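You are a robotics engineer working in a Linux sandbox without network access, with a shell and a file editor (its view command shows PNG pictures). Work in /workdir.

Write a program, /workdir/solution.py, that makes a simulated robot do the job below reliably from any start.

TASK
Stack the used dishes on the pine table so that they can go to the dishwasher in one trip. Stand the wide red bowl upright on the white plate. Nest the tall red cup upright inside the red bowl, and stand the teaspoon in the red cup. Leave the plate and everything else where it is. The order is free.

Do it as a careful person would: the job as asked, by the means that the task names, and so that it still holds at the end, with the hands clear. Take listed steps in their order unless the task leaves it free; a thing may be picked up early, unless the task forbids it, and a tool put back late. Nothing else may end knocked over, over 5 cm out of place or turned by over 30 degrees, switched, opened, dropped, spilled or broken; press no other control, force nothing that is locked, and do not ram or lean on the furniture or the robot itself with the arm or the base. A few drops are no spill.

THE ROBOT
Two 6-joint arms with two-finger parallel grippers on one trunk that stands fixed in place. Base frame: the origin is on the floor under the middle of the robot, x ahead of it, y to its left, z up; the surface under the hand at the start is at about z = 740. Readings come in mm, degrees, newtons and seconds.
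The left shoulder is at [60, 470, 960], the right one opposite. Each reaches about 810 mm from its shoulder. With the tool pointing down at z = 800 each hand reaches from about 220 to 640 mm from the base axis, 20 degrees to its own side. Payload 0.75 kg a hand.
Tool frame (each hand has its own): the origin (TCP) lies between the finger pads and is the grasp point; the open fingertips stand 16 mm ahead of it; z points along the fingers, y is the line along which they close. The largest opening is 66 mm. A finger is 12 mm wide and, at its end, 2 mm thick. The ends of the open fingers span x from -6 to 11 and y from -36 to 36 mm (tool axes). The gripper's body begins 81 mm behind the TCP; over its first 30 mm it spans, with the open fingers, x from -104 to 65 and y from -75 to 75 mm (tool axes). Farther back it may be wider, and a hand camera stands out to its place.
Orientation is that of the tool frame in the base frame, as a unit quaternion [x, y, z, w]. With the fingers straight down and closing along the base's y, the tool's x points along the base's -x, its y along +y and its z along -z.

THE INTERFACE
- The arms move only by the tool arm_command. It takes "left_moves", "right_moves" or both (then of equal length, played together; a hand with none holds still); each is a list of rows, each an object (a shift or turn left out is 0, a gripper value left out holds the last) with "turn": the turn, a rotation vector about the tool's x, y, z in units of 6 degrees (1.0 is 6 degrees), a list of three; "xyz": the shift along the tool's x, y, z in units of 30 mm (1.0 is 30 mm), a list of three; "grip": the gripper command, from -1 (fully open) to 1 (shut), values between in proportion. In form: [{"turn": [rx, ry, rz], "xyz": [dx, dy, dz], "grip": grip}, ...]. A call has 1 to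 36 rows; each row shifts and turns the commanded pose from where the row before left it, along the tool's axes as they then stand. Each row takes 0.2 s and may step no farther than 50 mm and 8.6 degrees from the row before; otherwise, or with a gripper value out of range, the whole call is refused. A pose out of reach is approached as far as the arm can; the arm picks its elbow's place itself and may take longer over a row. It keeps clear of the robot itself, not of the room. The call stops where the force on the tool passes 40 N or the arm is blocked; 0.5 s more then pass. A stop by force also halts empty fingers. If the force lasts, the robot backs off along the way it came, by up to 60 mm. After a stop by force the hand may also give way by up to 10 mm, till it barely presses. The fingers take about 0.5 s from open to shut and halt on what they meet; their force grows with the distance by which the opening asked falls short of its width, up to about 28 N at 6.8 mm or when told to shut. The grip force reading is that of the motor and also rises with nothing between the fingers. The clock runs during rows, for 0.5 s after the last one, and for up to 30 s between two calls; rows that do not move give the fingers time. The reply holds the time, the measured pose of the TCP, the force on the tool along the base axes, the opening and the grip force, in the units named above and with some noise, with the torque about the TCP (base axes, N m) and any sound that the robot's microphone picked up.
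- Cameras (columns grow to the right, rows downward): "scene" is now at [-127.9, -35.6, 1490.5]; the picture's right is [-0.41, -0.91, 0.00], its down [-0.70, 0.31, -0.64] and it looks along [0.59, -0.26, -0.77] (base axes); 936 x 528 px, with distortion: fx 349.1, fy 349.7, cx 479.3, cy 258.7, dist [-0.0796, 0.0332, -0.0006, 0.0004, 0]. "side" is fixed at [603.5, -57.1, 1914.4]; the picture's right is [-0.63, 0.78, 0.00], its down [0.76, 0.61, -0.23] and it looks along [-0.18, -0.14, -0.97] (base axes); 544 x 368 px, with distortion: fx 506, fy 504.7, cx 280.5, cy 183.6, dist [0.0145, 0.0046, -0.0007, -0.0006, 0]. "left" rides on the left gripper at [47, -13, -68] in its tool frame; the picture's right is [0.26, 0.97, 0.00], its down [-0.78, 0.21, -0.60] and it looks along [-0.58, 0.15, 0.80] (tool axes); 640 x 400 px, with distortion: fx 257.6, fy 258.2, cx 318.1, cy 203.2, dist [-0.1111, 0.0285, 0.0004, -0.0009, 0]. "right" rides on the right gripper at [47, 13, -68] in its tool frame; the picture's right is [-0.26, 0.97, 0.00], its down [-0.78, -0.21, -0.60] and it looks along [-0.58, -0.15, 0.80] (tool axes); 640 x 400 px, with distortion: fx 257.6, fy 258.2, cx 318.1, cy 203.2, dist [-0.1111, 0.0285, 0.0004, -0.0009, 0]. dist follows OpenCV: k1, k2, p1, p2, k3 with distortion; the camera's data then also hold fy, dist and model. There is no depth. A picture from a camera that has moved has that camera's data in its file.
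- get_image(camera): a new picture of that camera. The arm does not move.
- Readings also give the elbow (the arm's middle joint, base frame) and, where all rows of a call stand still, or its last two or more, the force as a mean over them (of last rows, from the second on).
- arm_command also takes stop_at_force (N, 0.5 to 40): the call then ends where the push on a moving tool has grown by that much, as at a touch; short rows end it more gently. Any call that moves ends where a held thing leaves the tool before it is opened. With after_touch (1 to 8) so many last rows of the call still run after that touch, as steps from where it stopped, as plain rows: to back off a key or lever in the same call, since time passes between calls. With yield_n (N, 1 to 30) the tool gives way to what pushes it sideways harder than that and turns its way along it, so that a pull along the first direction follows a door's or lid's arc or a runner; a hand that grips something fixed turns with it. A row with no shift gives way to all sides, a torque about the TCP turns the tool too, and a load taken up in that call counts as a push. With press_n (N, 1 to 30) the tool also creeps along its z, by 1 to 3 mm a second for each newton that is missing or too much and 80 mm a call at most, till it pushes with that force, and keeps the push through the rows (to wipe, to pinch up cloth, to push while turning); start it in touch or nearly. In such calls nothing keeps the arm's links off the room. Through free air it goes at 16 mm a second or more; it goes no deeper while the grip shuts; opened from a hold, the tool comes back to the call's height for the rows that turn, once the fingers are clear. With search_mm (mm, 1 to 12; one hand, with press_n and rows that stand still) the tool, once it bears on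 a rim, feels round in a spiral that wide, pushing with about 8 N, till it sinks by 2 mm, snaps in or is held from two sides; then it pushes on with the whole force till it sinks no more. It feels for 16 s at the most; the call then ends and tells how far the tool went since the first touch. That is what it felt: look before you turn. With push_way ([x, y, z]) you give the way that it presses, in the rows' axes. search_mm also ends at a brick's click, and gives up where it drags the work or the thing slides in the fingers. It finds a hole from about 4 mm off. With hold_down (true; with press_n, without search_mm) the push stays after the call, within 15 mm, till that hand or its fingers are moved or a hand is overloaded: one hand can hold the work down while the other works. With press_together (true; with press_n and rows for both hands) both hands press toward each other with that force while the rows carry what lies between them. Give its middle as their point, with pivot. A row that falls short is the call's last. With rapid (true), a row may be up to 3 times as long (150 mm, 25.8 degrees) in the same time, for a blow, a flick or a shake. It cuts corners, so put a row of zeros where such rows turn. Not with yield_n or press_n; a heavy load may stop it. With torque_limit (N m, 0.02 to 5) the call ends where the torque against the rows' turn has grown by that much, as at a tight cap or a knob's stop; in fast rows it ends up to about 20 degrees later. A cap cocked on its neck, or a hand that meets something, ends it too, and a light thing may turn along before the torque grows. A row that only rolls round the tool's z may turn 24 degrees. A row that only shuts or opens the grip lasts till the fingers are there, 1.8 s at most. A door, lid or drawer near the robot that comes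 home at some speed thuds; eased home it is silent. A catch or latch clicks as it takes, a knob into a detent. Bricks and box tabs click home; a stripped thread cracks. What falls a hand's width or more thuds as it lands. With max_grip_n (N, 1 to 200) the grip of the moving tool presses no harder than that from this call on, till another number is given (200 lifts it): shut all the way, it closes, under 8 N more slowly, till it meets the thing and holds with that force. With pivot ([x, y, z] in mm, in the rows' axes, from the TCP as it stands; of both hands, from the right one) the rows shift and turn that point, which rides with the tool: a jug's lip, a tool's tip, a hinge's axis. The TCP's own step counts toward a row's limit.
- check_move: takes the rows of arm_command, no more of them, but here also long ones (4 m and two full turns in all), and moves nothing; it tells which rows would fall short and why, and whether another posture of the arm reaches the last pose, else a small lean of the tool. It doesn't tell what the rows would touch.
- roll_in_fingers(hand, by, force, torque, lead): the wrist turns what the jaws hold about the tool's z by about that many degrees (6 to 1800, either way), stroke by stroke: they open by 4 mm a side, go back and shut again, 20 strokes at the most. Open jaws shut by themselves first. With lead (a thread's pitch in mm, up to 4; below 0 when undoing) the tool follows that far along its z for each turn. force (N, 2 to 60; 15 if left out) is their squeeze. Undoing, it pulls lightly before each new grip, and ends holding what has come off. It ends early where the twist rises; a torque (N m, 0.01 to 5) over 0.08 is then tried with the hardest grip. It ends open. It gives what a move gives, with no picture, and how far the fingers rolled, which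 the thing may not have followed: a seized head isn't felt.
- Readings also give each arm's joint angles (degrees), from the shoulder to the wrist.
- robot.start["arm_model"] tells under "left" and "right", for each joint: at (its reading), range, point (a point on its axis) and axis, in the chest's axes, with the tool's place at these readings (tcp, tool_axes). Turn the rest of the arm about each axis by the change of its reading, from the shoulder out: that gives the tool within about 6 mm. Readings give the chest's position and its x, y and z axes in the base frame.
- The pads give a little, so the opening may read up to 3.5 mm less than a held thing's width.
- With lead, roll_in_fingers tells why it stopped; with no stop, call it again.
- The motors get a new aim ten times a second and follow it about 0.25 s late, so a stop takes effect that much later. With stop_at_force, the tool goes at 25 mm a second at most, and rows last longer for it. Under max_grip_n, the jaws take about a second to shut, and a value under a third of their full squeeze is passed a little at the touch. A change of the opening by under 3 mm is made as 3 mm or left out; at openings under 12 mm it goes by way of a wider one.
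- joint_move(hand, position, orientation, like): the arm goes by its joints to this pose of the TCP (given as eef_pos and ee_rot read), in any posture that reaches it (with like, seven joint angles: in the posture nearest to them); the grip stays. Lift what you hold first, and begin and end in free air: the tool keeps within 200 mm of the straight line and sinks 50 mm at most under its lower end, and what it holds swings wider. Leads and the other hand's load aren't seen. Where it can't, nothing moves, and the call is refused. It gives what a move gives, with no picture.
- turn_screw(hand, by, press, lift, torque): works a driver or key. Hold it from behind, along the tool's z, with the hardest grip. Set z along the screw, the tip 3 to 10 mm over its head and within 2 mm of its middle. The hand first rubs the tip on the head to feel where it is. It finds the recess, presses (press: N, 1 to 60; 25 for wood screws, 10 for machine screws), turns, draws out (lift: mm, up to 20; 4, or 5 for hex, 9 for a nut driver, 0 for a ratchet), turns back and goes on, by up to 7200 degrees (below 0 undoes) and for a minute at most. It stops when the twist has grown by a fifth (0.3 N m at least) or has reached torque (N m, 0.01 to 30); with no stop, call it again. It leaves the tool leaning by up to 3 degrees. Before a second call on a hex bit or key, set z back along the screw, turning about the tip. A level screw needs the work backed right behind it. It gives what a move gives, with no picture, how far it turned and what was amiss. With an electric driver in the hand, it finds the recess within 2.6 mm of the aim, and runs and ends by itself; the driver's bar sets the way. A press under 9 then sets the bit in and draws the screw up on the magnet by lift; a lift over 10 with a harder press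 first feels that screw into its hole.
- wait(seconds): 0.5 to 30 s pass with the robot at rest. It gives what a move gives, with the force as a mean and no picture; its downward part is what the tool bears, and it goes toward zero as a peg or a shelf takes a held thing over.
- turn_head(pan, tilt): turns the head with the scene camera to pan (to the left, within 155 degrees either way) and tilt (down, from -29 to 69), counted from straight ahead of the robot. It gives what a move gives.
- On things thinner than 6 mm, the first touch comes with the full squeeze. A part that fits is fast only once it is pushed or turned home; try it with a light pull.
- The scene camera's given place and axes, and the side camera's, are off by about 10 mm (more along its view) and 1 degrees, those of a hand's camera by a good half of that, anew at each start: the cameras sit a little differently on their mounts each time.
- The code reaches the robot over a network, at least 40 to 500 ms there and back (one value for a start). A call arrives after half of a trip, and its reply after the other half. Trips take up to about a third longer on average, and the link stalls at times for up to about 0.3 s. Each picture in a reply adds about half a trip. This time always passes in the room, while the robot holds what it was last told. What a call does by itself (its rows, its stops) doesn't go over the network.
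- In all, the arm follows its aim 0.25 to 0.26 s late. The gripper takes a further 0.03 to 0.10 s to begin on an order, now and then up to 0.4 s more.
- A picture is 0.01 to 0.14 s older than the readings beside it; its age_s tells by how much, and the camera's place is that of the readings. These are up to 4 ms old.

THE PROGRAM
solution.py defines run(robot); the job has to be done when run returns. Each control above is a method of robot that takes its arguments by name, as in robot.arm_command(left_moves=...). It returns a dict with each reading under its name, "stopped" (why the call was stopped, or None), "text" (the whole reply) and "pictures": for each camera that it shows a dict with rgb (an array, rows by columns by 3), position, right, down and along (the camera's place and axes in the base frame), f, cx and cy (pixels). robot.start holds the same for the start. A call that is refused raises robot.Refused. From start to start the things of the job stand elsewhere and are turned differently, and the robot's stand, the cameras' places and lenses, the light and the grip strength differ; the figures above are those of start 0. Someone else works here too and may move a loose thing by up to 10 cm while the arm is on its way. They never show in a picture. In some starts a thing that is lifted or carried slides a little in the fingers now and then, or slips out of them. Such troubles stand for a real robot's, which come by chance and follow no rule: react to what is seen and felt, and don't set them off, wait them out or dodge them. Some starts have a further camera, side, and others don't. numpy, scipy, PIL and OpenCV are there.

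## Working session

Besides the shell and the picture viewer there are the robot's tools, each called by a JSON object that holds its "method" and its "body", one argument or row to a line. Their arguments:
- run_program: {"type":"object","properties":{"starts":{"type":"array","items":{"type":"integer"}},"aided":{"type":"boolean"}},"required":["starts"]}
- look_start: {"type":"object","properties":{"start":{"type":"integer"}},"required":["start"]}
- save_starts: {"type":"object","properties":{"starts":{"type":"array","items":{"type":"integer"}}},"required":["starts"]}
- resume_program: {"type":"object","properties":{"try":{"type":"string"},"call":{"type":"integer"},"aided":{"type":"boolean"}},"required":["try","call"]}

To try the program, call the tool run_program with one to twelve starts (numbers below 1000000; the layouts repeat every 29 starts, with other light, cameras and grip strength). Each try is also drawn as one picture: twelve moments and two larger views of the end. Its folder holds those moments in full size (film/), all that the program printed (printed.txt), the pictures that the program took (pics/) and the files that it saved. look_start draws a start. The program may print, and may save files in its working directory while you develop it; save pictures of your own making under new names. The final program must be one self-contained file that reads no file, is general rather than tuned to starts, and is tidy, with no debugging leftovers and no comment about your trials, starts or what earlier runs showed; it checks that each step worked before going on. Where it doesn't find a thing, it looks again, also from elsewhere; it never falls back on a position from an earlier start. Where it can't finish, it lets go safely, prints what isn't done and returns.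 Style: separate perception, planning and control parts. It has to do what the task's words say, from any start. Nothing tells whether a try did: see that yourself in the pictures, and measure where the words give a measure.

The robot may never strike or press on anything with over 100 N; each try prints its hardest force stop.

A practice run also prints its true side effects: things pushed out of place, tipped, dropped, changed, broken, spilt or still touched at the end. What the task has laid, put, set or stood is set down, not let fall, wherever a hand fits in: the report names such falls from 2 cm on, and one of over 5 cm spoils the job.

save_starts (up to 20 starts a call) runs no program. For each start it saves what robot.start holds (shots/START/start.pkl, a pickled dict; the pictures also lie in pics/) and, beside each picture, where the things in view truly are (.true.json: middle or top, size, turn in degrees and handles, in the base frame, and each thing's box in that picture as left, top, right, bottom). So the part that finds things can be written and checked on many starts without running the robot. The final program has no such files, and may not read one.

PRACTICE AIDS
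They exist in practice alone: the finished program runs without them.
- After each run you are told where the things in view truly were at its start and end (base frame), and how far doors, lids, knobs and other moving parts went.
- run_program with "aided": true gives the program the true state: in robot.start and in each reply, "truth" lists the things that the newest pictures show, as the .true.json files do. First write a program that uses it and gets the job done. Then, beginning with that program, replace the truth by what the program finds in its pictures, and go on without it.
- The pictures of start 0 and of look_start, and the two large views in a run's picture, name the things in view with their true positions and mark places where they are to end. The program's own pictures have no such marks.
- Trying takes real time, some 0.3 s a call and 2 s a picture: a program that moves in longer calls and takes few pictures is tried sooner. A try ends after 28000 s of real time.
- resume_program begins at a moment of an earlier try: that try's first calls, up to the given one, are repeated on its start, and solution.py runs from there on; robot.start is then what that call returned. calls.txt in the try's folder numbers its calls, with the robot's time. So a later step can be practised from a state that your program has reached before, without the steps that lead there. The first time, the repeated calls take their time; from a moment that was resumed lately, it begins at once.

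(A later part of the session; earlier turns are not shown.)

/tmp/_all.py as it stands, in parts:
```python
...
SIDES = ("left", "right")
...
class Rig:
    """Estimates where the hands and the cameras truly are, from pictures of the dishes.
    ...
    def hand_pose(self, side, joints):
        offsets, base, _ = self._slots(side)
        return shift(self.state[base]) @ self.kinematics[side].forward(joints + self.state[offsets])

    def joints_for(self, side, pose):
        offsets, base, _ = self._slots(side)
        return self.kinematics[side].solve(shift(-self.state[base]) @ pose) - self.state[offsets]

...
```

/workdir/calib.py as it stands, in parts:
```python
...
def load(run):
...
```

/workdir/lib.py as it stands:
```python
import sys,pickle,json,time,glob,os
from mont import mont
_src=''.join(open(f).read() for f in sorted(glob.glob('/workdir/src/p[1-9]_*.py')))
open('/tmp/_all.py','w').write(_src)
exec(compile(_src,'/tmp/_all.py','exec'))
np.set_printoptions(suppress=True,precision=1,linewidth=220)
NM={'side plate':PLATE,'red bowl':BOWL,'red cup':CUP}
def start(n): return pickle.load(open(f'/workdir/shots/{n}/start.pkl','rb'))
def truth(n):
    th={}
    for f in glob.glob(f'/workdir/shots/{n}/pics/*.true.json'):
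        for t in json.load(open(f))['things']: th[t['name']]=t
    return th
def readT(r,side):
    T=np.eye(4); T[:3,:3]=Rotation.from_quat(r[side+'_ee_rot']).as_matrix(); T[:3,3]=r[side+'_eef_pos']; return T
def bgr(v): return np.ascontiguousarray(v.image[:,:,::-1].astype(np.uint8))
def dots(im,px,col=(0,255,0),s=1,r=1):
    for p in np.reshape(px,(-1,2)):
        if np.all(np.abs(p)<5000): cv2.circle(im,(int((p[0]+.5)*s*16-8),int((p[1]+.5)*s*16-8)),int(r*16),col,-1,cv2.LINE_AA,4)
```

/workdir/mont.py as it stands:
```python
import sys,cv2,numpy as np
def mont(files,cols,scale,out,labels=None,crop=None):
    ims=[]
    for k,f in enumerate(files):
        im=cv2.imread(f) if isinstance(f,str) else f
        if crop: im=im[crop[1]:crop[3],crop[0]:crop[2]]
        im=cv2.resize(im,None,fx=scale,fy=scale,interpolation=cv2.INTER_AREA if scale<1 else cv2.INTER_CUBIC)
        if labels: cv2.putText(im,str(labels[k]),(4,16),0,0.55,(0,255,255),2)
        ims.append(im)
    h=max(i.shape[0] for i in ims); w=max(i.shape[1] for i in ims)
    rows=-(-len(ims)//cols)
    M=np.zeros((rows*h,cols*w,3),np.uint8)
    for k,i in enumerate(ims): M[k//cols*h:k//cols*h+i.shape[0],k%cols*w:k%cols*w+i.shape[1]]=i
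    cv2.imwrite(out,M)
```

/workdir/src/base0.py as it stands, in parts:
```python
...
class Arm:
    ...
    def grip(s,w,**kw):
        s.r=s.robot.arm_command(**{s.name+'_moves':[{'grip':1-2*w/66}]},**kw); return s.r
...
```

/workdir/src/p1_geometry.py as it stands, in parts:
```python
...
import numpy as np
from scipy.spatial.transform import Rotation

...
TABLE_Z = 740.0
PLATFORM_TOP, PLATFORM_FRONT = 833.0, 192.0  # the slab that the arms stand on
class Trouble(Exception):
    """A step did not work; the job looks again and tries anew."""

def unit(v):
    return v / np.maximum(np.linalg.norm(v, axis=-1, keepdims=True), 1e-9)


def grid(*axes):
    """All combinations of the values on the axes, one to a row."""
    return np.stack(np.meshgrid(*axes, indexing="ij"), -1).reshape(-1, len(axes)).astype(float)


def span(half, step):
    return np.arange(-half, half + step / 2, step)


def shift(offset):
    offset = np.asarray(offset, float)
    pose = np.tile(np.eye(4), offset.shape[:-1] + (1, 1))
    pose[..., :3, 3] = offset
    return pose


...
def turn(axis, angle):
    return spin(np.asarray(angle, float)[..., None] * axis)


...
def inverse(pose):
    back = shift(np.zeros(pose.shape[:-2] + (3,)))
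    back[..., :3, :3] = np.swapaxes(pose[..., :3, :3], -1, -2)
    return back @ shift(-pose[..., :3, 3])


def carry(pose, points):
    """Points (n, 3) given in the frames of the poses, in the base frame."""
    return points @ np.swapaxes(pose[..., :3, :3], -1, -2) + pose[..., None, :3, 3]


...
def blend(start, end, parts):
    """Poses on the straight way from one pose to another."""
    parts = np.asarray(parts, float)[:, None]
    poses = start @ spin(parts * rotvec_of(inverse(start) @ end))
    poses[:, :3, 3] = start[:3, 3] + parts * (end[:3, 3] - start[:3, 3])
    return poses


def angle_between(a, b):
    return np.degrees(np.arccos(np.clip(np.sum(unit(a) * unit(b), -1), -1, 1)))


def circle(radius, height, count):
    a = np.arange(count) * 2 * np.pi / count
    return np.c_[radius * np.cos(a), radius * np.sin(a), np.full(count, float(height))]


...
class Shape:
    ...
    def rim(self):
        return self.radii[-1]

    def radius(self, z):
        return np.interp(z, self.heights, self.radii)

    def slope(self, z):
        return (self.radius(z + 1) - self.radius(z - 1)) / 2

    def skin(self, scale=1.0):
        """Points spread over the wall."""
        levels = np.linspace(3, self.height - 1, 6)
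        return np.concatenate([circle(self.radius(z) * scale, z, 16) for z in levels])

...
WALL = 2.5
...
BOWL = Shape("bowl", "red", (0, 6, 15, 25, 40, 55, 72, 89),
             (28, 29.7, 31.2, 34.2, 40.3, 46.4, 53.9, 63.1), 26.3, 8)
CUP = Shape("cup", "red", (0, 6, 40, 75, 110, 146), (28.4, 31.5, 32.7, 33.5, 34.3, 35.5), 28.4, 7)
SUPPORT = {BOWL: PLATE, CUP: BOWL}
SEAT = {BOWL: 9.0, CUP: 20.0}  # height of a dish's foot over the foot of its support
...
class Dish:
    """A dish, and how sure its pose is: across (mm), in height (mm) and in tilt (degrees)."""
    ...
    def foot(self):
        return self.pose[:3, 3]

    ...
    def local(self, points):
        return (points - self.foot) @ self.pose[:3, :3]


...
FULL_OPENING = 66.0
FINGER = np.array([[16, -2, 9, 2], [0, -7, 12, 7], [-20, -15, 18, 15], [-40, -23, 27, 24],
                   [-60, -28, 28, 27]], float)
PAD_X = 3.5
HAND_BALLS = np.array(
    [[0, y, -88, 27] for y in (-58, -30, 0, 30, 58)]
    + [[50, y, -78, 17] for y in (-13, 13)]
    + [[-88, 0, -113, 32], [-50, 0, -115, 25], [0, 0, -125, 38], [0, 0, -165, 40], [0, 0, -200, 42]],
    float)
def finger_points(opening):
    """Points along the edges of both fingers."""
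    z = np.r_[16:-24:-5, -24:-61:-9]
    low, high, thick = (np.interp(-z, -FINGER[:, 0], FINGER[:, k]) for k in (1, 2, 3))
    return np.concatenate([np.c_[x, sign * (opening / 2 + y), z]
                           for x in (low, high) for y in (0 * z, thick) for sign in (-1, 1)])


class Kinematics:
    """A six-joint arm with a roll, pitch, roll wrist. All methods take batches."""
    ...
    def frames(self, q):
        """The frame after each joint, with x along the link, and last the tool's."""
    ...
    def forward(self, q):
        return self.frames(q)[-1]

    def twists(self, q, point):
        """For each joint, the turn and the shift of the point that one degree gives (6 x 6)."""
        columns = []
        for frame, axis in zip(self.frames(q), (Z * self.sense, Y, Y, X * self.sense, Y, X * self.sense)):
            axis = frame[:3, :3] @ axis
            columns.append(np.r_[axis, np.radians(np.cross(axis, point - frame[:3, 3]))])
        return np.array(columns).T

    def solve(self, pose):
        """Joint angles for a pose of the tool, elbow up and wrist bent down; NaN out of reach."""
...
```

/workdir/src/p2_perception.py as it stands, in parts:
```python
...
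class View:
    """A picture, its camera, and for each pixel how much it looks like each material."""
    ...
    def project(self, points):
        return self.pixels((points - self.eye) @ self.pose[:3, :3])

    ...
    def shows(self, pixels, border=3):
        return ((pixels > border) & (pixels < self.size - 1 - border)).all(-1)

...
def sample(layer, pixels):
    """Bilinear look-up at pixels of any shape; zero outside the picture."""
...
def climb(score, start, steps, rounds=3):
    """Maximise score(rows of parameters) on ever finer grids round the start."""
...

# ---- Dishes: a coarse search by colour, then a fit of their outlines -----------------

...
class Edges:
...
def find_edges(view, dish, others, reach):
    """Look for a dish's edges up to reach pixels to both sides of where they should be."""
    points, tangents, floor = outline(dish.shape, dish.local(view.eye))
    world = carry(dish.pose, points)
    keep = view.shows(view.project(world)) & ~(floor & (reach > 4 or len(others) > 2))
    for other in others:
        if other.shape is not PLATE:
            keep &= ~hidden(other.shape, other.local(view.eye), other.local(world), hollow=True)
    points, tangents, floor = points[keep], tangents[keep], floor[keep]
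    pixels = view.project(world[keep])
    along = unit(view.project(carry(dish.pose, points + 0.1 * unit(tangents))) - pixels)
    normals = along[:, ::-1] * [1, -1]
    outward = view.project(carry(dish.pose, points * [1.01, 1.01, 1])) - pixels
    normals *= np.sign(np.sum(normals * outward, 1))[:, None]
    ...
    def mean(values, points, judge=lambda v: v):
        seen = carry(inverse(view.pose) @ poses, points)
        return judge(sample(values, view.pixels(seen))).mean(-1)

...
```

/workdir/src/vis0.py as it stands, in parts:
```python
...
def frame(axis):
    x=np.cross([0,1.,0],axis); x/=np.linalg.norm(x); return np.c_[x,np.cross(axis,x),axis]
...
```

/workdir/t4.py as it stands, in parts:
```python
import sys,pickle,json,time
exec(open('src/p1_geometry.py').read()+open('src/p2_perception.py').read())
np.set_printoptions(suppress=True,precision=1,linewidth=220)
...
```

View /workdir/v/a.png

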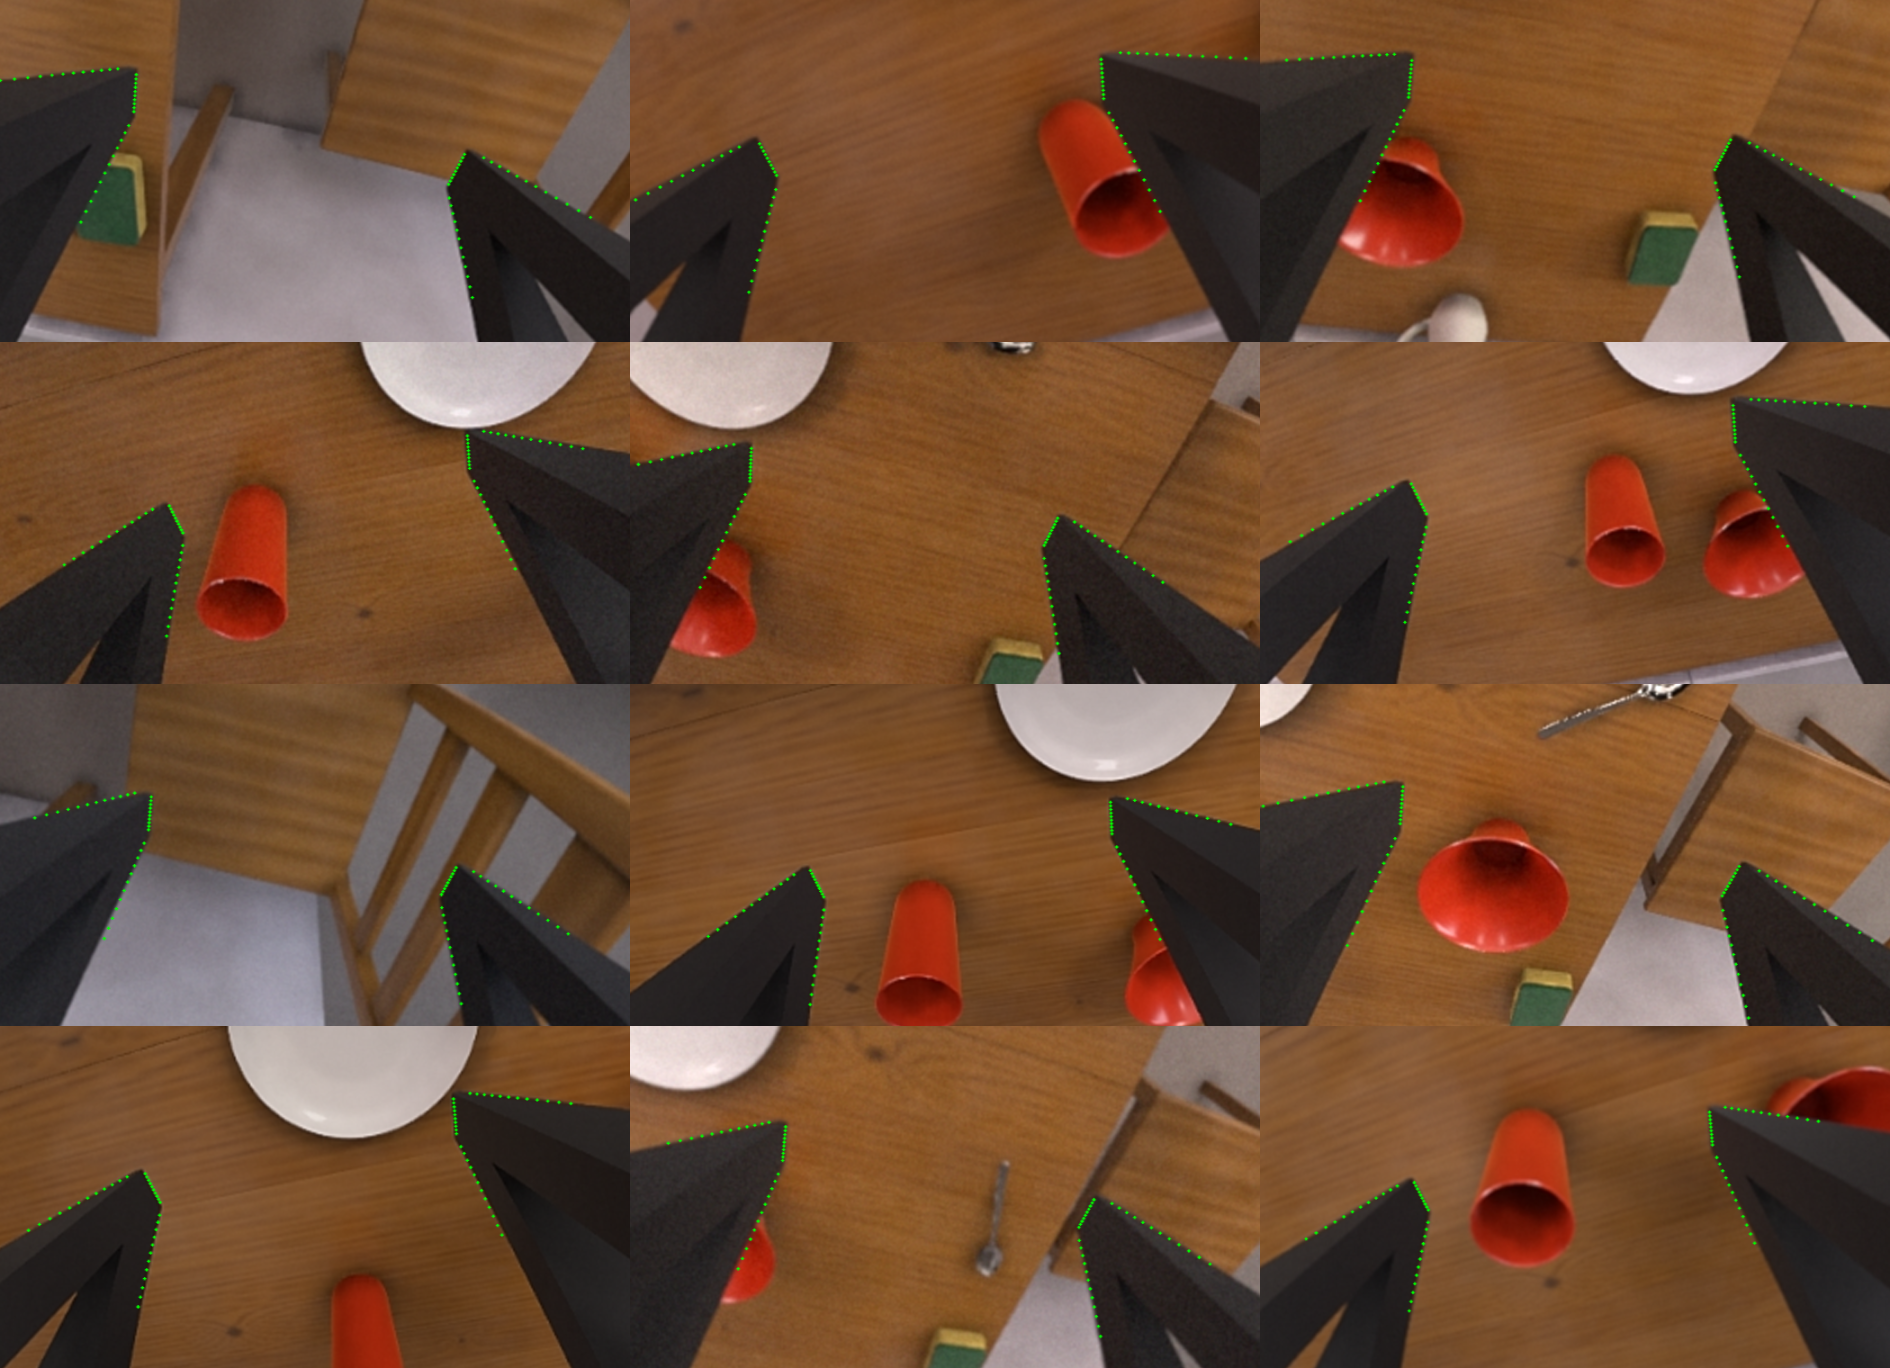

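```bash
cd /workdir
python3 -c "
from lib import *
np.set_printoptions(precision=2)
for st in (0,3,20):
    L=pickle.load(open(f'runs/005_start{st}/log.pkl','rb'))
    for side in SIDES:
        E=[l for l in L if l['cam']==side and 'qcmd' in l]
        lag=np.array([l['q']-l['qcmd'] for l in E]); d=np.array([l['qcmd']-l['qprev'] for l in E]); ok=np.abs(lag).max(1)<6
        out=''
        for j in range(6):
            m=ok&(np.abs(d[:,j])>4); A=np.c_[np.ones(m.sum()),-np.sign(d[m,j])]; c=np.linalg.lstsq(A,lag[m,j],rcond=None)[0]; out+=f' | {c[0]:5.2f} F{c[1]:5.2f} sd{np.std(lag[m,j]-A@c):4.2f}'
        print(st,side[0],out)
"; cat runs/006_start0/out.txt | head -50
```

```text
0 l  |  0.04 F 0.14 sd0.10 |  0.47 F 1.28 sd0.51 |  0.35 F 0.70 sd0.94 |  0.48 F-0.03 sd0.61 | -0.37 F 0.43 sd0.56 |  0.03 F 0.29 sd0.71
0 r  |  0.05 F 0.18 sd0.14 |  0.50 F 1.04 sd0.25 |  0.09 F 0.46 sd0.34 | -0.28 F 0.24 sd0.20 |  0.05 F 0.30 sd0.25 | -0.05 F 0.28 sd0.23
3 l  |  0.26 F 0.15 sd0.15 |  1.31 F 1.03 sd0.40 |  0.38 F 0.48 sd0.55 | -1.16 F 0.31 sd0.39 | -0.08 F 0.21 sd0.42 |  0.23 F 0.47 sd0.44
3 r  | -0.15 F 0.22 sd0.26 |  0.40 F 0.92 sd0.41 |  0.04 F 0.34 sd0.55 |  0.46 F 0.03 sd0.53 |  0.03 F 0.19 sd0.33 | -0.25 F 0.32 sd0.55
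20 l  |  0.19 F 0.17 sd0.20 |  0.64 F 1.05 sd0.28 | -0.29 F 0.32 sd0.65 | -0.34 F 0.12 sd0.45 |  0.21 F 0.30 sd0.39 |  0.29 F 0.37 sd0.56
20 r  | -0.17 F 0.14 sd0.18 |  0.39 F 1.00 sd0.34 | -0.01 F 0.45 sd0.56 |  0.39 F 0.04 sd0.34 | -0.00 F 0.35 sd0.28 | -0.20 F 0.28 sd0.46
right step 30 to 960: [0.5 0.1 8.6] [ 0.  -0.4 -0.9 -0.1  1.1 -0.1] F[1.0, 0.9, 6.7] wait [0.3 0.  7. ] wait [0.2 0.  6.5] zeros [0.3 0.1 6.3]
right step 30 to 1060: [ -0.8  -0.4 -11.4] [ 0.1  0.7  0.9 -0.3 -0.2  0.3] F[-4.7, -1.8, -7.6] wait [-0.7 -0.3 -9.9] wait [-0.5 -0.4 -9.4] zeros [-0.4 -0.4 -8.9]
right step 10 to 960: [0.9 0.1 7.5] [ 0.  -0.3 -0.9 -0.1  1.  -0.2] F[0.9, 1.4, 6.7] wait [ 0.6 -0.2  5.3] wait [ 0.4 -0.5  4.7] zeros [ 0.3 -0.6  4.3]
right step 10 to 1060: [ 0.  -0.5 -8.9] [ 0.   0.7  0.5 -0.3 -0.   0.1] F[-8.4, -3.5, -7.8] wait [ 0.7 -0.3 -6.2] wait [ 0.8 -0.3 -5.8] zeros [ 0.9 -0.4 -5.5]
right step 4 to 960: [2.3 0.5 6.9] [ 0.  -0.  -1.2 -0.1  1.1 -0. ] F[1.5, -0.3, 6.4] wait [2.  0.2 5.3] wait [1.4 0.3 4.8] zeros [1.3 0.3 4.3]
right step 4 to 1060: [ 0.9  0.2 -7.3] [ 0.1  0.9 -0.3 -0.3  0.5  0.2] F[-9.9, -4.0, -7.9] wait [ 1.1  0.1 -6.4] wait [ 1.2  0.3 -5.9] zeros [ 1.3  0.4 -5.6]
stepwise down
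1050 [ 1.5  0.4 -6.4] [ 0.   1.1 -0.8 -0.3  0.8  0.1] [14.2, 7.7, 6.5]
1040 [ 1.5  0.5 -6.5] [ 0.1  1.4 -1.  -0.3  1.   0.1] [15.0, 6.2, 5.7]
1030 [ 1.5  0.5 -8.4] [ 0.1  1.4 -0.7 -0.2  0.8  0. ] [14.6, 7.5, 5.4]
1020 [ 0.8  0.1 -9.3] [ 0.   1.4 -0.6 -0.2  0.7 -0.1] [16.4, 8.0, 4.9]
1010 [ 1.   0.4 -7.4] [ 0.   1.3 -0.7 -0.2  0.8 -0. ] [13.9, 7.5, 4.4]
1000 [ 0.4 -0.1 -7.4] [ 0.   1.1 -0.5 -0.2  0.7 -0.1] [14.7, 6.6, 3.6]
990 [ 0.5 -0.1 -4.6] [ 0.   0.9 -0.6 -0.2  0.8 -0. ] [11.5, 5.2, 3.8]
980 [ 0.  -0.2 -2.7] [ 0.   0.6 -0.5 -0.2  0.8 -0.1] [10.2, 5.1, 3.7]
970 [-0.5 -0.5 -0.7] [ 0.   0.3 -0.4 -0.1  0.7 -0. ] [8.1, 2.9, 4.8]
960 [-0.6 -0.3  2.9] [ 0.1 -0.1 -0.4 -0.1  0.8  0.1] [5.6, 2.0, 4.4]
closed loop
1040 [ -0.4  -0.1 -12.8] [0.2 0.5 2.1] [0.3 0.5 2.3] [0.6 0.6 2.2] [ 0.2  0.4 -2.5] [ 0.   0.3 -2.8] [ 0.7  1.8 -9.8]
1000 [-0.1 -0.3 -5.8] [-1.  -0.8 -5.1] [-0.5 -0.5 -1.7] [-0.6 -0.2 -0.2] [0.2 0.2 2. ] [0.3 0.3 2.2] [-1.3 -1.  -6.4]
970 [-0.5 -0.3  2.2] [-0.2 -0.1  1.3] [-0.1 -0.1  1.2] [0.7 0.1 1.3] [ 0.6  0.1 -0.2] [ 0.   0.2 -0.9] [ 0.4 -0.   3.7]
960 [-0.2 -0.4  5.3] [0.3 0.  2.9] [ 0.2 -0.2  1. ] [-0.3 -0.3  0.1] [-0.2  0.1 -0.3] [-0.2  0.  -1. ] [-0.4 -0.6  6.2]
left step 30 to 960: [1.6 1.  7.5] [-0.1 -0.2 -1.  -0.3  1.1 -0.2] F[4.0, -1.9, 7.0] wait [1.3 1.3 5.9] wait [1.2 1.5 5.3] zeros [1.2 1.5 4.7]
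left step 30 to 1060: [ 1.5  1.1 -8.4] [ 0.   1.  -0.1 -0.5  0.3  0.2] F[-13.0, 6.9, -9.1] wait [ 1.9  0.9 -6.6] wait [ 2.   0.6 -6.1] zeros [ 2.1  0.3 -5.7]
left step 10 to 960: [ 1.6 -0.1  6.1] [ 0.  -0.1 -0.9 -0.3  0.9 -0.1] F[4.0, -2.9, 7.2] wait [ 1.4 -0.2  4.7] wait [1.1 0.2 4.1] zeros [1.  0.2 3.6]
left step 10 to 1060: [  1.    0.3 -10.3] [ 0.1  1.1  0.1 -0.5  0.3  0.3] F[-11.9, 5.7, -11.3] wait [ 1.2  0.  -9.2] wait [ 1.   0.  -8.7] zeros [ 1.1 -0.1 -8.3]
left step 4 to 960: [ 1.7 -0.5  5.1] [ 0.1 -0.  -0.9 -0.3  0.8 -0. ] F[4.2, -1.7, 7.4] wait [ 1.4 -0.3  4.1] wait [1.4 0.1 3.4] zeros [1.3 0.2 2.9]
left step 4 to 1060: [  0.9   0.3 -11.2] [ 0.1  1.1  0.1 -0.5  0.3  0.3] F[-10.3, 5.9, -9.7] wait [  1.1  -0.2 -10.3] wait [ 1.1 -0.3 -9.4] zeros [ 1.1 -0.5 -9. ]
stepwise down
1050 [ 2.6 -1.  -5.2] [ 0.2  1.3 -1.3 -0.5  0.9  0.2] [14.5, -6.8, 8.5]
1040 [ 1.9 -0.9 -7.8] [ 0.2  1.5 -1.  -0.5  0.9  0.2] [16.1, -7.7, 8.0]
1030 [ 1.5 -0.5 -8.7] [ 0.2  1.5 -0.8 -0.4  0.8  0.1] [18.0, -9.0, 7.3]
1020 [ 1.7 -0.8 -8.1] [ 0.1  1.4 -0.8 -0.4  0.8  0. ] [15.8, -8.3, 6.3]
1010 [ 1.  -0.3 -8.7] [ 0.1  1.3 -0.6 -0.4  0.7 -0. ] [16.6, -9.5, 5.6]
1000 [ 0.6 -0.2 -7.3] [ 0.1  1.1 -0.6 -0.4  0.6  0. ] [15.5, -7.4, 4.9]
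990 [ 0.1 -0.3 -5.5] [ 0.1  0.9 -0.5 -0.4  0.7 -0. ] [13.9, -6.9, 5.7]
980 [ 0.5  0.  -2. ] [ 0.1  0.6 -0.7 -0.4  0.8  0. ] [9.9, -5.3, 5.8]
970 [-0.3  0.3  0.2] [ 0.1  0.3 -0.5 -0.3  0.7 -0. ] [9.6, -5.0, 6.6]
960 [ 0.5 -0.2  4.6] [ 0.1 -0.1 -0.6 -0.3  0.9 -0.1] [5.2, -3.2, 7.2]
closed loop
1040 [ -0.3   0.5 -15.8] [ 0.   0.4 -0.7] [0.2 0.6 0.4] [0.3 0.5 0.8] [0.3 0.2 1.2] [ 0.1 -0.3  1.5] [ 0.5  1.5 -9.8]
1000 [ 0.7 -0.9 -5.5] [-0.3 -0.5 -6.2] [-1.7  1.1 -5.1] [-0.9  1.   0.8] [0.4 0.5 3.2] [0.9 0.2 3.6] [-0.5  1.2 -6.6]
970 [-0.4  0.4  0.8] [-0.3  0.4 -0.1] [-0.3  0.4 -0.3] [-0.3  0.4 -0.3] [-0.3  0.4 -0.3] [-0.2  0.3 -0.2] [-1.5  1.9 -0.4]
960 [0.3 0.1 4.6] [0.4 0.  2.1] [-0.1  0.2 -0.1] [-0.3  0.2 -0.4] [-0.4  0.5 -0.6] [-0.5  0.5 -0.9] [-0.6  1.3  3.6]
```

```bash
cd /workdir; python3 - <<'EOF'
import re
p=open('src/p1_geometry.py').read()
p=p.replace("""FINGER = np.array([[16, -2, 9, 2], [0, -7, 12, 7], [-20, -15, 18, 15], [-40, -23, 27, 24],
                   [-60, -28, 28, 27]], float)
PAD_X = 3.5
""","""FINGER = np.array([[16, -1, 9, 2], [0, -4, 13, 7], [-20, -10, 18, 14], [-40, -21, 27, 24],
                   [-60, -28, 28, 27]], float)
FINGER_OUTLINE = np.array([[-6, 0, -14], [-0.7, 0, 16], [8.9, 0, 16], [8.9, 1.6, 16], [16.3, 11, -14]])
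PAD_X = 4.0
""")
p=p.replace("from scipy.spatial.transform import Rotation","from scipy.spatial import cKDTree\nfrom scipy.spatial.transform import Rotation")
p=p.replace('''def angle_between(a, b):''','''def resample(rows, marks, at):
    """Interpolate the rows, which belong to the marks, at other marks."""
    return np.stack([np.interp(at, marks, column) for column in np.transpose(rows)], -1)


def angle_between(a, b):''')
p=p.replace('''def circle(radius, height, count):''','''def as_balls(points, radius=0.0):
    return np.concatenate([points, np.broadcast_to(radius, points.shape[:-1])[..., None]], -1)


def circle(radius, height, count):''')
p=p.replace('''    def twists(self, q, point):''','''    def links(self, q):
        """Balls that cover the upper arm and the forearm."""
        _, upper, fore, *_ = self.frames(q)
        parts = np.linspace(0.15, 1, 6)[:, None] * X
        return as_balls(np.concatenate([carry(upper, parts * self.upper), carry(fore, parts * self.fore)], -2), 48.0)

    def twists(self, q, point):''')
open('src/p1_geometry.py','w').write(p)

p=open('src/p2_perception.py').read()
p=p.replace('''# ---- Dishes: a coarse search''','''def find_mount(view, tool, opening):
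    """How far a hand camera sits from its given place, in its own axes, judged by the fingertips."""
    parts = np.linspace(0.1, 0.9, 12)[:, None]
    points, tangents = [], []
    for sign, k in product((1, -1), (0, 1, 3)):
        a, b = (FINGER_OUTLINE[k:k + 2] + opening / 2 * Y) * [1, sign, 1]
        points.append(a + parts * (b - a))
        tangents.append(0 * parts + 0.1 * sign * unit(b - a))
    points, tangents = np.concatenate(points), np.concatenate(tangents)
    seen, ahead = (carry(inverse(view.given) @ tool, p) for p in (points, points + tangents))
    normals = unit(view.pixels(ahead) - view.pixels(seen))[:, ::-1] * [1, -1]

    def contrast(blur):
        shade = np.log(cv2.GaussianBlur(view.image[..., 0], (0, 0), blur) + 10)

        def score(shifts):
            pixels = view.pixels(seen - shifts[:, None])
            outer, inner = (sample(shade, pixels + sign * 1.5 * blur * normals) for sign in (1, -1))
            return np.tanh((outer - inner) / 0.8).mean(-1)
        return score

    shifts = grid(span(14, 2), span(14, 2), span(22, 2))
    return climb(contrast(1.0), shifts[np.argmax(contrast(2.2)(shifts))], [1, 1, 1], 4)


# ---- Dishes: a coarse search''')
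p=p.replace('''    keep = view.shows(view.project(world)) & ~(floor & (reach > 4 or len(others) > 2))
''','''    keep = view.shows(view.project(world)) & ~(floor & (reach > 4))
''')
open('src/p2_perception.py','w').write(p)
EOF
python3 -c "
from lib import *
for st in (0,3,20):
    s=start(st); L=pickle.load(open(f'runs/005_start{st}/log.pkl','rb'))
    kin={k:Kinematics(s['arm_model'][k],np.array(s['chest position'])) for k in SIDES}
    for side in SIDES:
        R=[]
        for l in [l for l in L if l['cam']==side][:12]:
            d,sc=find_mount(View(side,l['pic'],l['q']),kin[side].forward(l['q']),l['w']); R.append([*d,sc])
        R=np.array(R); print(st,side,np.round(R.mean(0),2).tolist(),np.round(R.std(0),2).tolist(),R[:,3].min())
"; sed -i 's/^exec(open.*/from lib import */' t4.py; python3 t4.py | grep -v '^[0-9]* True'
```

```text
0 left [1.07, 0.33, 3.55, 0.69] [0.62, 0.51, 0.55, 0.04] 0.5848252177238464
0 right [-0.04, 1.91, 7.96, 0.58] [0.46, 0.61, 0.59, 0.08] 0.4314449727535248
3 left [0.49, -5.49, -3.9, 0.66] [0.59, 0.52, 0.41, 0.05] 0.5641205906867981
3 right [-6.4, -6.3, -5.89, 0.69] [0.82, 0.58, 0.53, 0.08] 0.5032126903533936
20 left [3.9, 0.74, 9.67, 0.68] [0.82, 0.65, 0.38, 0.1] 0.4058464765548706
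20 right [1.97, -0.29, 13.55, 0.67] [0.64, 0.67, 0.32, 0.04] 0.6229103803634644
0.43675034361353937 [-0.  -0.   0.1 -0.1 -0.   0.1] [-0.1 -0.  -0.   0.  -0.   0. ]
plate 0.99981254 bowl 0.94303846 cup 0.83351326 0.3083004951477051 [array([ 14.8, -10. ,   0.1]), array([15.6, -9.9,  0. ]), array([ 15.3, -10.3,  -0.1])] [ 78.  78. 136. 141. 139. 141.]
[ -0.7   0.5  -0.3  -6.4   7.1 -17.6  -0.5  -0.2   0.2   2.2   0.5  -3.1   0.9   2.1   1.8  -0.    0.1   0.2   0.7   0.6   5.2  -0.8   0.   -0.5   2.6   2.7   5.    3.   -4.   -2.4   0.4  -0.2  -0.    1.1   3.7   6.9]
0.6742746074849038 [-0.  -0.1  0.   0.1 -0.1 -0. ] [ 0.  -0.   0.1  0.  -0.1  0.1]
plate 0.86015284 bowl 0.91383094 cup 0.9894816 0.2476658821105957 [array([-15.5,  -2.6,   0. ]), array([-17.5,  -4.9,  -0. ]), array([-16.8,  -3.6,   0. ])] [ 58.  58. 130. 132. 140. 140.]
[ 0.2 -0.4  0.4 -6.5  4.9 22.5  0.5 -0.4  0.7 -1.3 -0.1 -0.3 -2.7  1.4  0.8  0.5  0.3  0.2 -0.5 -4.4 -2.5 -0.6 -0.5  0.2  2.   2.2 -2.4  0.1 -1.  -1.3 -0.3  0.4  0.2 -6.4 -5.1 -5.1]
0.26783005695029516 [-0.  -0.1  0.2  0.  -0.1  0.1] [0.  0.  0.  0.  0.  0.1]
plate 1.0 bowl 0.96527475 cup 0.9923299 0.2762119770050049 [array([18.1, -4. ,  0. ]), array([16.9, -4.6, -0. ]), array([18.8, -4.3, -0. ])] [ 86.  86. 130. 133. 141. 141.]
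[-1.1 -0.7  0.5  0.   7.4  5.1  0.1  0.  -0.3  0.6  0.2  1.9  2.3  1.1 -0.9  0.1  0.2  0.1  3.1  1.5 10.1 -0.3 -0.2  0.1  0.8  1.   5.2  2.6 -1.6 -3.4  0.  -0.1  0.1  3.2  1.3 11.6]
```

```bash
cd /workdir; cat >> src/p1_geometry.py <<'EOF'

@dataclass
class Scene:
    """What is known to be on the table."""

    dishes: dict = field(default_factory=dict)  # Shape -> Dish
    spoon: np.ndarray = None  # its pose, if it has been found
    clutter: cKDTree = None  # points that fill the other things

    def without(self, *shapes):
        return replace(self, dishes={shape: dish for shape, dish in self.dishes.items() if shape not in shapes})

    def clearance(self, balls):
        """Least distance from balls (..., n, 4) to the platform and the things on the table."""
        points = np.nan_to_num(balls[..., :3])
        gaps = np.hypot(np.maximum(points[..., 0] - PLATFORM_FRONT, 0), np.maximum(points[..., 2] - PLATFORM_TOP, 0))
        for dish in self.dishes.values():
            gaps = np.minimum(gaps, dish.shape.distance(dish.local(points)))
        if self.clutter is not None:
            gaps = np.minimum(gaps, self.clutter.query(points, distance_upper_bound=100)[0])
        return (gaps - balls[..., 3]).min(-1)


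EOF
cat > src/p3_planning.py <<'EOF'
# ======================================================================================
# Planning
# ======================================================================================

OPENING = {BOWL: 44.0, CUP: 36.0}
GRIP_DEPTH = {BOWL: 10.0, CUP: 10.0}  # how far the TCP goes below the rim
APPROACH = 60.0  # how far from a grasp the hand stops to look


def rim_grips(shape):
    """Tool poses, in a dish's frame, that pinch its rim at +x, and how far each leans along the rim."""
    height = shape.height - GRIP_DEPTH[shape]
    wall = shift([shape.radius(height) - WALL / 2, 0, height]) @ turn(Y, 180 + np.degrees(np.arctan(shape.slope(height))))
    flip, lean = grid([-90, 90], span(45, 15)).T
    return wall @ turn(Z, flip) @ turn(Y, lean) @ shift(-PAD_X * X), np.abs(lean)


def rim_standoff(shape, grip):
    """The pose from which the hand slides onto the rim."""
    up_the_wall = unit(np.array([shape.slope(shape.height - GRIP_DEPTH[shape]), 0, 1]))
    return shift(APPROACH * unit(up_the_wall - grip[..., :3, 2])) @ grip


@dataclass
class Transfer:
    """How one hand takes a thing and sets it down. Tool poses are in the thing's frame."""

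    side: str
    grip: np.ndarray
    standoff: np.ndarray
    goal: np.ndarray  # the thing's pose at the end
    sweep: np.ndarray  # joint angles that the arm passes on the way
    merit: float


class Planner:
    """Finds grasps, viewpoints and routes that the arms can reach and that touch nothing."""

    EASY_LOW, EASY_HIGH = np.array([-170, -98, 36, -168, 10, -168]), np.array([170, 64, 150, 168, 120, 168])

    def __init__(self, rig):
        self.rig = rig

    def ease(self, joints):
        """By how many degrees joint angles keep within the range where the arm moves well."""
        return np.nan_to_num(np.minimum(joints - self.EASY_LOW, self.EASY_HIGH - joints).min(-1), nan=-99)

    def hull(self, side, joints):
        """Balls that cover an arm with its hand."""
        balls = np.r_[HAND_BALLS, [[0, y, z, 24] for y in (-36, 0, 36) for z in (-5, -45)]]
        hand = as_balls(carry(self.rig.hand_pose(side, joints), balls[:, :3]), balls[:, 3])
        return np.concatenate([hand, self.rig.kinematics[side].links(joints)], -2)

    def apart(self, side, joints, other_joints):
        """Least distance from an arm to the other one in any of its postures."""
        other = self.hull(other_side(side), np.atleast_2d(other_joints)).reshape(-1, 4)
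        balls = np.nan_to_num(self.hull(side, joints))
        distance, nearest = cKDTree(other[:, :3]).query(balls[..., :3])
        return (distance - balls[..., 3] - other[nearest, 3]).min(-1)

    def room(self, side, joints, scene, opening=None, load=None):
        """Clearance of an arm from the table and the scene, with its fingers and load if given."""
        balls = HAND_BALLS if opening is None else np.r_[HAND_BALLS, as_balls(finger_points(opening))]
        balls = balls if load is None else np.r_[balls, as_balls(load)]
        balls = np.concatenate([as_balls(carry(self.rig.hand_pose(side, joints), balls[:, :3]), balls[:, 3]),
                                self.rig.kinematics[side].links(joints)[..., 3:, :]], -2)
        return np.nan_to_num(np.minimum(scene.clearance(balls), (balls[..., 2] - balls[..., 3]).min(-1) - TABLE_Z))

    def merit(self, side, poses, scene, opening, held=None):
        """How good it is to work at each pose of the tool; below zero it is not possible.

        The fingers may touch the table and the thing that they hold, but nothing else.
        """
        joints = self.rig.joints_for(side, poses)
        merit = np.minimum(self.ease(joints), 25)
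        fit = merit > 0
        fingers = scene.without(held).clearance(as_balls(carry(poses[fit], finger_points(opening))))
        merit[fit] = np.minimum(merit[fit], np.minimum(self.room(side, joints[fit], scene) - 8, 2 * (fingers - 3)))
        return merit

    def route(self, side, poses, scene, opening, load=None, other_joints=None, margin=35):
        """Joint angles along the poses, raised where something is in the way; None if there is no way."""
        lifts = np.arange(0, 301, 20.0)
        joints = self.rig.joints_for(side, shift(lifts[:, None, None] * Z) @ poses)
        room = self.room(side, joints, scene, opening, load)
        if other_joints is not None:
            room = np.minimum(room, self.apart(side, joints, other_joints))
        free = (self.ease(joints) > -5) & (room >= margin)
        if not free.any(0).all():
            return None
        covered = np.r_[0, np.cumsum(np.linalg.norm(np.diff(poses[:, :2, 3], axis=0), axis=1))]
        needed = lifts[np.argmax(free, 0)]
        levels = np.ceil((needed - 0.7 * np.abs(covered[:, None] - covered)).max(1) / 20).astype(int)
        columns = np.arange(len(poses))
        if not free[levels, columns].all():
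            return None
        path = np.r_[joints[:levels[0], 0], joints[levels, columns], joints[:levels[-1], -1][::-1]]
        return path if np.abs(np.diff(path, axis=0)).max() < 25 else None

    def travel(self, side, start, end, scene, opening, other_joints):
        """A way for an empty hand from one posture to another."""
        for vias, margin in product(([], [self.home(side)]), (35, 15)):
            corners = np.array([start, *vias, end])
            joints = resample(corners, np.linspace(0, 1, len(corners)), np.linspace(0, 1, 41))
            path = self.route(side, self.rig.hand_pose(side, joints), scene, opening, None, other_joints, margin)
            if path is not None:
                return path
        raise Trouble(f"no free way for the {side} hand")

    def carry_route(self, side, start, end, grip, load, scene, other_joints=None):
        """A low way from one pose of a held thing to another; load holds its points."""
        poses = blend(start, end, np.linspace(0, 1, 31)) @ grip
        return self.route(side, poses, scene, 0, carry(inverse(grip), load), other_joints, margin=22)

    # ---- Looking ---------------------------------------------------------------------

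    def looking_at(self, side, target, heading, tilt, roll, distance):
        """Joint angles that put the target in the camera's clear view, just over the fingertips."""
        sign = 1 if side == "right" else -1
        sight = [47, 13 * sign, -68] + np.asarray(distance)[..., None] * unit(np.array([-0.3, -0.12 * sign, 0.95]))
        return self.rig.joints_for(side, shift(target) @ turn(Z, heading) @ turn(Y, 180 - np.asarray(tilt))
                                   @ turn(Z, roll) @ shift(-sight))

    def home(self, side):
        """A posture beside the work, from which the hand's camera sees the table."""
        sign = 1 if side == "right" else -1
        return self.rig.kinematics[side].solve(shift([350, -400 * sign, 1090]) @ turn(Z, 62 * sign) @ turn(Y, 145))

    def viewpoints(self, side, target, distances, scene, other_joints, tilts=(0, 15, 30, 45, 60)):
        """Free postures from which a hand's camera sees the target, and where it then is."""
        joints = self.looking_at(side, target, *grid(np.arange(0, 360, 20), tilts, span(60, 30), distances).T)
        joints = joints[self.ease(joints) > 10]
        joints = joints[self.room(side, joints, scene, FULL_OPENING) > 50]
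        joints = joints[self.apart(side, joints, other_joints) > 60]
        return joints, carry(self.rig.hand_pose(side, joints), np.array([[47, 0, -68]]))[:, 0]

    # ---- Dishes ----------------------------------------------------------------------

    def dish_transfer(self, dish, goals, scene, sides=SIDES):
        """The best way for one hand to take a dish by its rim and stand it at one of the goals."""
        grips, leans = rim_grips(dish.shape)
        standoffs = rim_standoff(dish.shape, grips)
        spins = turn(Z, np.arange(0, 360, 15.0))
        starts = dish.pose @ spins
        ends = (shift(np.atleast_2d(goals))[:, None] @ spins).reshape(-1, 4, 4)
        swing = np.degrees(np.arccos(np.clip((np.einsum("aij,bij->ab", starts[:, :3, :3], ends[:, :3, :3]) - 1) / 2, -1, 1)))
        rest = scene.without(dish.shape)

        def merits(side, poses, scene):
            return np.min([self.merit(side, poses[:, None] @ tool, scene, OPENING[dish.shape], dish.shape)
                           for tool in (grips, standoffs)], 0)

        options = []
        for side in sides:
            table = np.minimum(merits(side, starts, scene)[:, None], merits(side, ends, rest)[None])
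            score = np.where(table > 0, table - 0.04 * swing[..., None] - 0.2 * leans, -99)
            options += [(score.flat[k], side, *np.unravel_index(k, score.shape))
                        for k in np.argsort(-score, axis=None)[:12] if score.flat[k] > -99]
        for score, side, a, b, g in sorted(options, reverse=True):
            sweep = self.carry_route(side, starts[a], ends[b], grips[g], dish.shape.skin(), rest)
            if sweep is not None:
                return Transfer(side, spins[a] @ grips[g], spins[a] @ standoffs[g], ends[b] @ inverse(spins[a]), sweep, score)
        return None


EOF
sed -i 's/^def unit(v):/def other_side(side):\n    return SIDES[1 - SIDES.index(side)]\n\n\ndef unit(v):/' src/p1_geometry.py
cat > t6.py <<'EOF'
from lib import *
for st in range(29):
    s=start(st); tr=truth(st)
    rig=Rig({k:Kinematics(s['arm_model'][k],np.array(s['chest position'])) for k in SIDES}); P=Planner(rig)
    sc=Scene({sh:Dish(sh,shift([*tr[n]['centre'][:2],740])) for n,sh in NM.items()}); out=f'{st:2d}'; t0=time.time()
    if st==0: print(P.home('left'),P.home('right'))
    for sh in (BOWL,CUP):
        goal=sc.dishes[SUPPORT[sh]].foot+SEAT[sh]*Z
        t=P.dish_transfer(sc.dishes[sh],goal,sc); d=sc.dishes[sh]
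        out+=f' | {sh.name} {d.foot[:2].astype(int)}->{goal[:2].astype(int)} '
        out+=f'{t.side[0]} m{t.merit:4.1f} tilt{angle_between(-t.grip[:3,2],Z):3.0f} q{t.sweep[0].astype(int)} top{rig.hand_pose(t.side,t.sweep)[:,2,3].max():.0f}' if t else 'NONE'
        sc.dishes[sh]=Dish(sh,shift(goal))
    print(out,f'{time.time()-t0:.1f}s')
EOF
python3 t6.py
```

```text
[ -7.5 -22.9 114.   33.4  77.5 -73.6] [ -7.5 -22.9 114.   33.4  77.5 -73.6]
 0 | bowl [ 544 -100]->[ 333 -312] r m21.2 tilt 28 q[26 41 79 30 44 21] top868 | cup [ 590 -322]->[ 333 -312] r m24.4 tilt  2 q[ 18  37  68  -1  71 -56] top1005 0.1s
 1 | bowl [632 217]->[328  75] l m22.0 tilt 28 q[17 39 83 23 34 45] top867 | cup [ 478 -157]->[328  75] r m19.0 tilt 30 q[ 27  27  91  27  39 -50] top1007 0.1s
 2 | bowl [ 587 -100]->[ 320 -115] r m15.0 tilt 28 q[ 44  46  68 -27  47 -29] top868 | cup [ 499 -239]->[ 320 -115] r m25.0 tilt  2 q[ 23  36  70   1  73 -21] top1016 0.1s
 3 | bowl [587  52]->[287   4] l m16.4 tilt 28 q[36 45 71  7 35 76] top868 | cup [ 497 -200]->[287   4] r m25.0 tilt  2 q[27 37 68  1 73 -3] top1005 0.1s
 4 | bowl [489 107]->[ 331 -159] l m17.0 tilt 28 q[28 32 95 35 36 18] top867 | cup [ 629 -206]->[ 331 -159] r m17.5 tilt 30 q[ 25  40  68 -15  43  34] top1007 0.1s
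 5 | bowl [531 -80]->[ 317 -145] r m21.8 tilt 28 q[ 47  37  85 -26  34 -38] top868 | cup [ 481 -330]->[ 317 -145] r m25.0 tilt  2 q[13 24 91  2 63 -2] top1005 0.1s
 6 | bowl [540  51]->[ 288 -202] l m11.9 tilt 28 q[  32   43   74   27   43 -150] top867 | cup [ 485 -192]->[ 288 -202] r m25.0 tilt  2 q[28 36 71  2 72 -1] top1017 0.1s
 7 | bowl [589 -18]->[ 330 -145] r m12.4 tilt 28 q[38 49 62  4 39 81] top868 | cup [ 524 -364]->[ 330 -145] r m25.0 tilt  2 q[ 8 30 81  2 68 -7] top1005 0.1s
 8 | bowl [613 156]->[361 -16] l m21.7 tilt 28 q[ 34  39  82 -17  32 -57] top867 | cup [ 592 -277]->[361 -16] r m24.0 tilt  2 q[19 39 66  0 72 94] top1005 0.1s
 9 | bowl [ 572 -128]->[ 323 -171] r m22.6 tilt 28 q[25 38 83 27 36 36] top868 | cup [ 341 -381]->[ 323 -171] r m25.0 tilt  2 q[ 12   4 121   1  54 -48] top1017 0.1s
10 | bowl [586 -80]->[292 -60] r m19.5 tilt 28 q[33 42 77  9 32 71] top868 | cup [ 476 -337]->[292 -60] r m25.0 tilt  2 q[ 13  26  88   1  66 -32] top1005 0.1s
11 | bowl [593  54]->[287   3] l m15.8 tilt 28 q[35 45 70  7 36 75] top868 | cup [ 498 -161]->[287   3] r m25.0 tilt  2 q[31 37 69  1 72 30] top1005 0.1s
12 | bowl [ 650 -112]->[ 324 -283] r m12.7 tilt 28 q[31 48 65  0 37 91] top867 | cup [ 570 -362]->[ 324 -283] r m25.0 tilt  2 q[ 7 37 68  1 73  6] top1005 0.1s
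13 | bowl [ 663 -194]->[473   6] r m20.8 tilt 28 q[  23   43   75    5   33 -100] top886 | cup [ 354 -186]->[473   6] r m17.9 tilt 30 q[ 36   6 125  41  35 -86] top1018 0.1s
14 | bowl [651 154]->[321  52] l m17.2 tilt 28 q[27 44 72  2 34 85] top867 | cup [ 577 -198]->[321  52] r m21.1 tilt 15 q[ 24  39  67  14  65 109] top1004 0.1s
15 | bowl [ 620 -105]->[ 335 -316] r m16.9 tilt 28 q[33 44 73 -3 33 95] top867 | cup [ 652 -294]->[ 335 -316] r m16.6 tilt 30 q[  18   37   74  -21   43 -133] top1003 0.1s
16 | bowl [566 231]->[390  18] l m24.4 tilt 28 q[ 38  34  92 -35  40 -12] top868 | cup [ 587 -166]->[390  18] r m19.0 tilt 30 q[25 38 72  6 39 -7] top1007 0.1s
17 | bowl [548  65]->[ 324 -196] l m 9.9 tilt 28 q[  30   43   74   28   44 -152] top867 | cup [ 611 -190]->[ 324 -196] r m18.1 tilt 30 q[  31   39   71  -26   49 -119] top1003 0.1s
18 | bowl [ 580 -147]->[ 321 -305] r m21.8 tilt 28 q[ 41  39  81 -29  40 -28] top868 | cup [ 501 -423]->[ 321 -305] r m25.0 tilt  2 q[  3  30  82   1  69 -56] top1016 0.1s
19 | bowl [582  22]->[ 326 -108] l m16.0 tilt 28 q[ 39  47  66   4  37 -97] top867 | cup [ 509 -256]->[ 326 -108] r m25.0 tilt  2 q[ 21  37  69   1  73 -24] top1016 0.1s
20 | bowl [571  42]->[370  48] l m19.0 tilt 28 q[ 38  43  74   5  33 -99] top868 | cup [ 497 -130]->[370  48] r m19.0 tilt 30 q[ 29  33  82  24  41 -45] top1018 0.1s
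21 | bowl [511 194]->[308 -82] l m24.8 tilt 28 q[15 36 88 35 52 -5] top867 | cup [ 530 -212]->[308 -82] r m25.0 tilt  2 q[24 38 67  1 73 24] top1005 0.1s
22 | bowl [ 618 -104]->[333 -64] r m15.6 tilt 28 q[ 38  45  71 -17  38 124] top868 | cup [ 611 -294]->[333 -64] r m22.0 tilt 15 q[15 38 68 -2 58 16] top1006 0.1s
23 | bowl [682 143]->[328  15] l m11.0 tilt 28 q[  23   52   56   14   44 -119] top867 | cup [ 526 -266]->[328  15] r m24.5 tilt  2 q[20 29 82  1 66 49] top1005 0.1s
24 | bowl [573 -15]->[ 330 -209] r m14.7 tilt 28 q[40 47 66  3 37 82] top868 | cup [ 531 -254]->[ 330 -209] r m25.0 tilt  2 q[20 37 69  1 73  4] top1017 0.1s
25 | bowl [539 102]->[ 312 -131] l m23.3 tilt 28 q[26 40 81 31 43 21] top867 | cup [ 491 -141]->[ 312 -131] r m25.0 tilt  2 q[  34   35   72    1   70 -130] top1017 0.1s
26 | bowl [ 694 -168]->[429 -20] r m 7.7 tilt 28 q[ 32  56  49 -19  51 -48] top867 | cup [ 558 -289]->[429 -20] r m22.0 tilt 15 q[15 30 82  2 51  0] top1006 0.1s
27 | bowl [ 593 -115]->[ 309 -184] r m19.9 tilt 28 q[ 39  41  79 -20  35 -51] top868 | cup [ 442 -392]->[ 309 -184] r m25.0 tilt  2 q[  8  20  98   1  62 -52] top1005 0.1s
28 | bowl [617 172]->[312  38] l m20.4 tilt 28 q[22 39 82 19 32 53] top867 | cup [541 -93]->[312  38] r m19.0 tilt 30 q[35 37 73 -1 38  6] top1007 0.1s
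```

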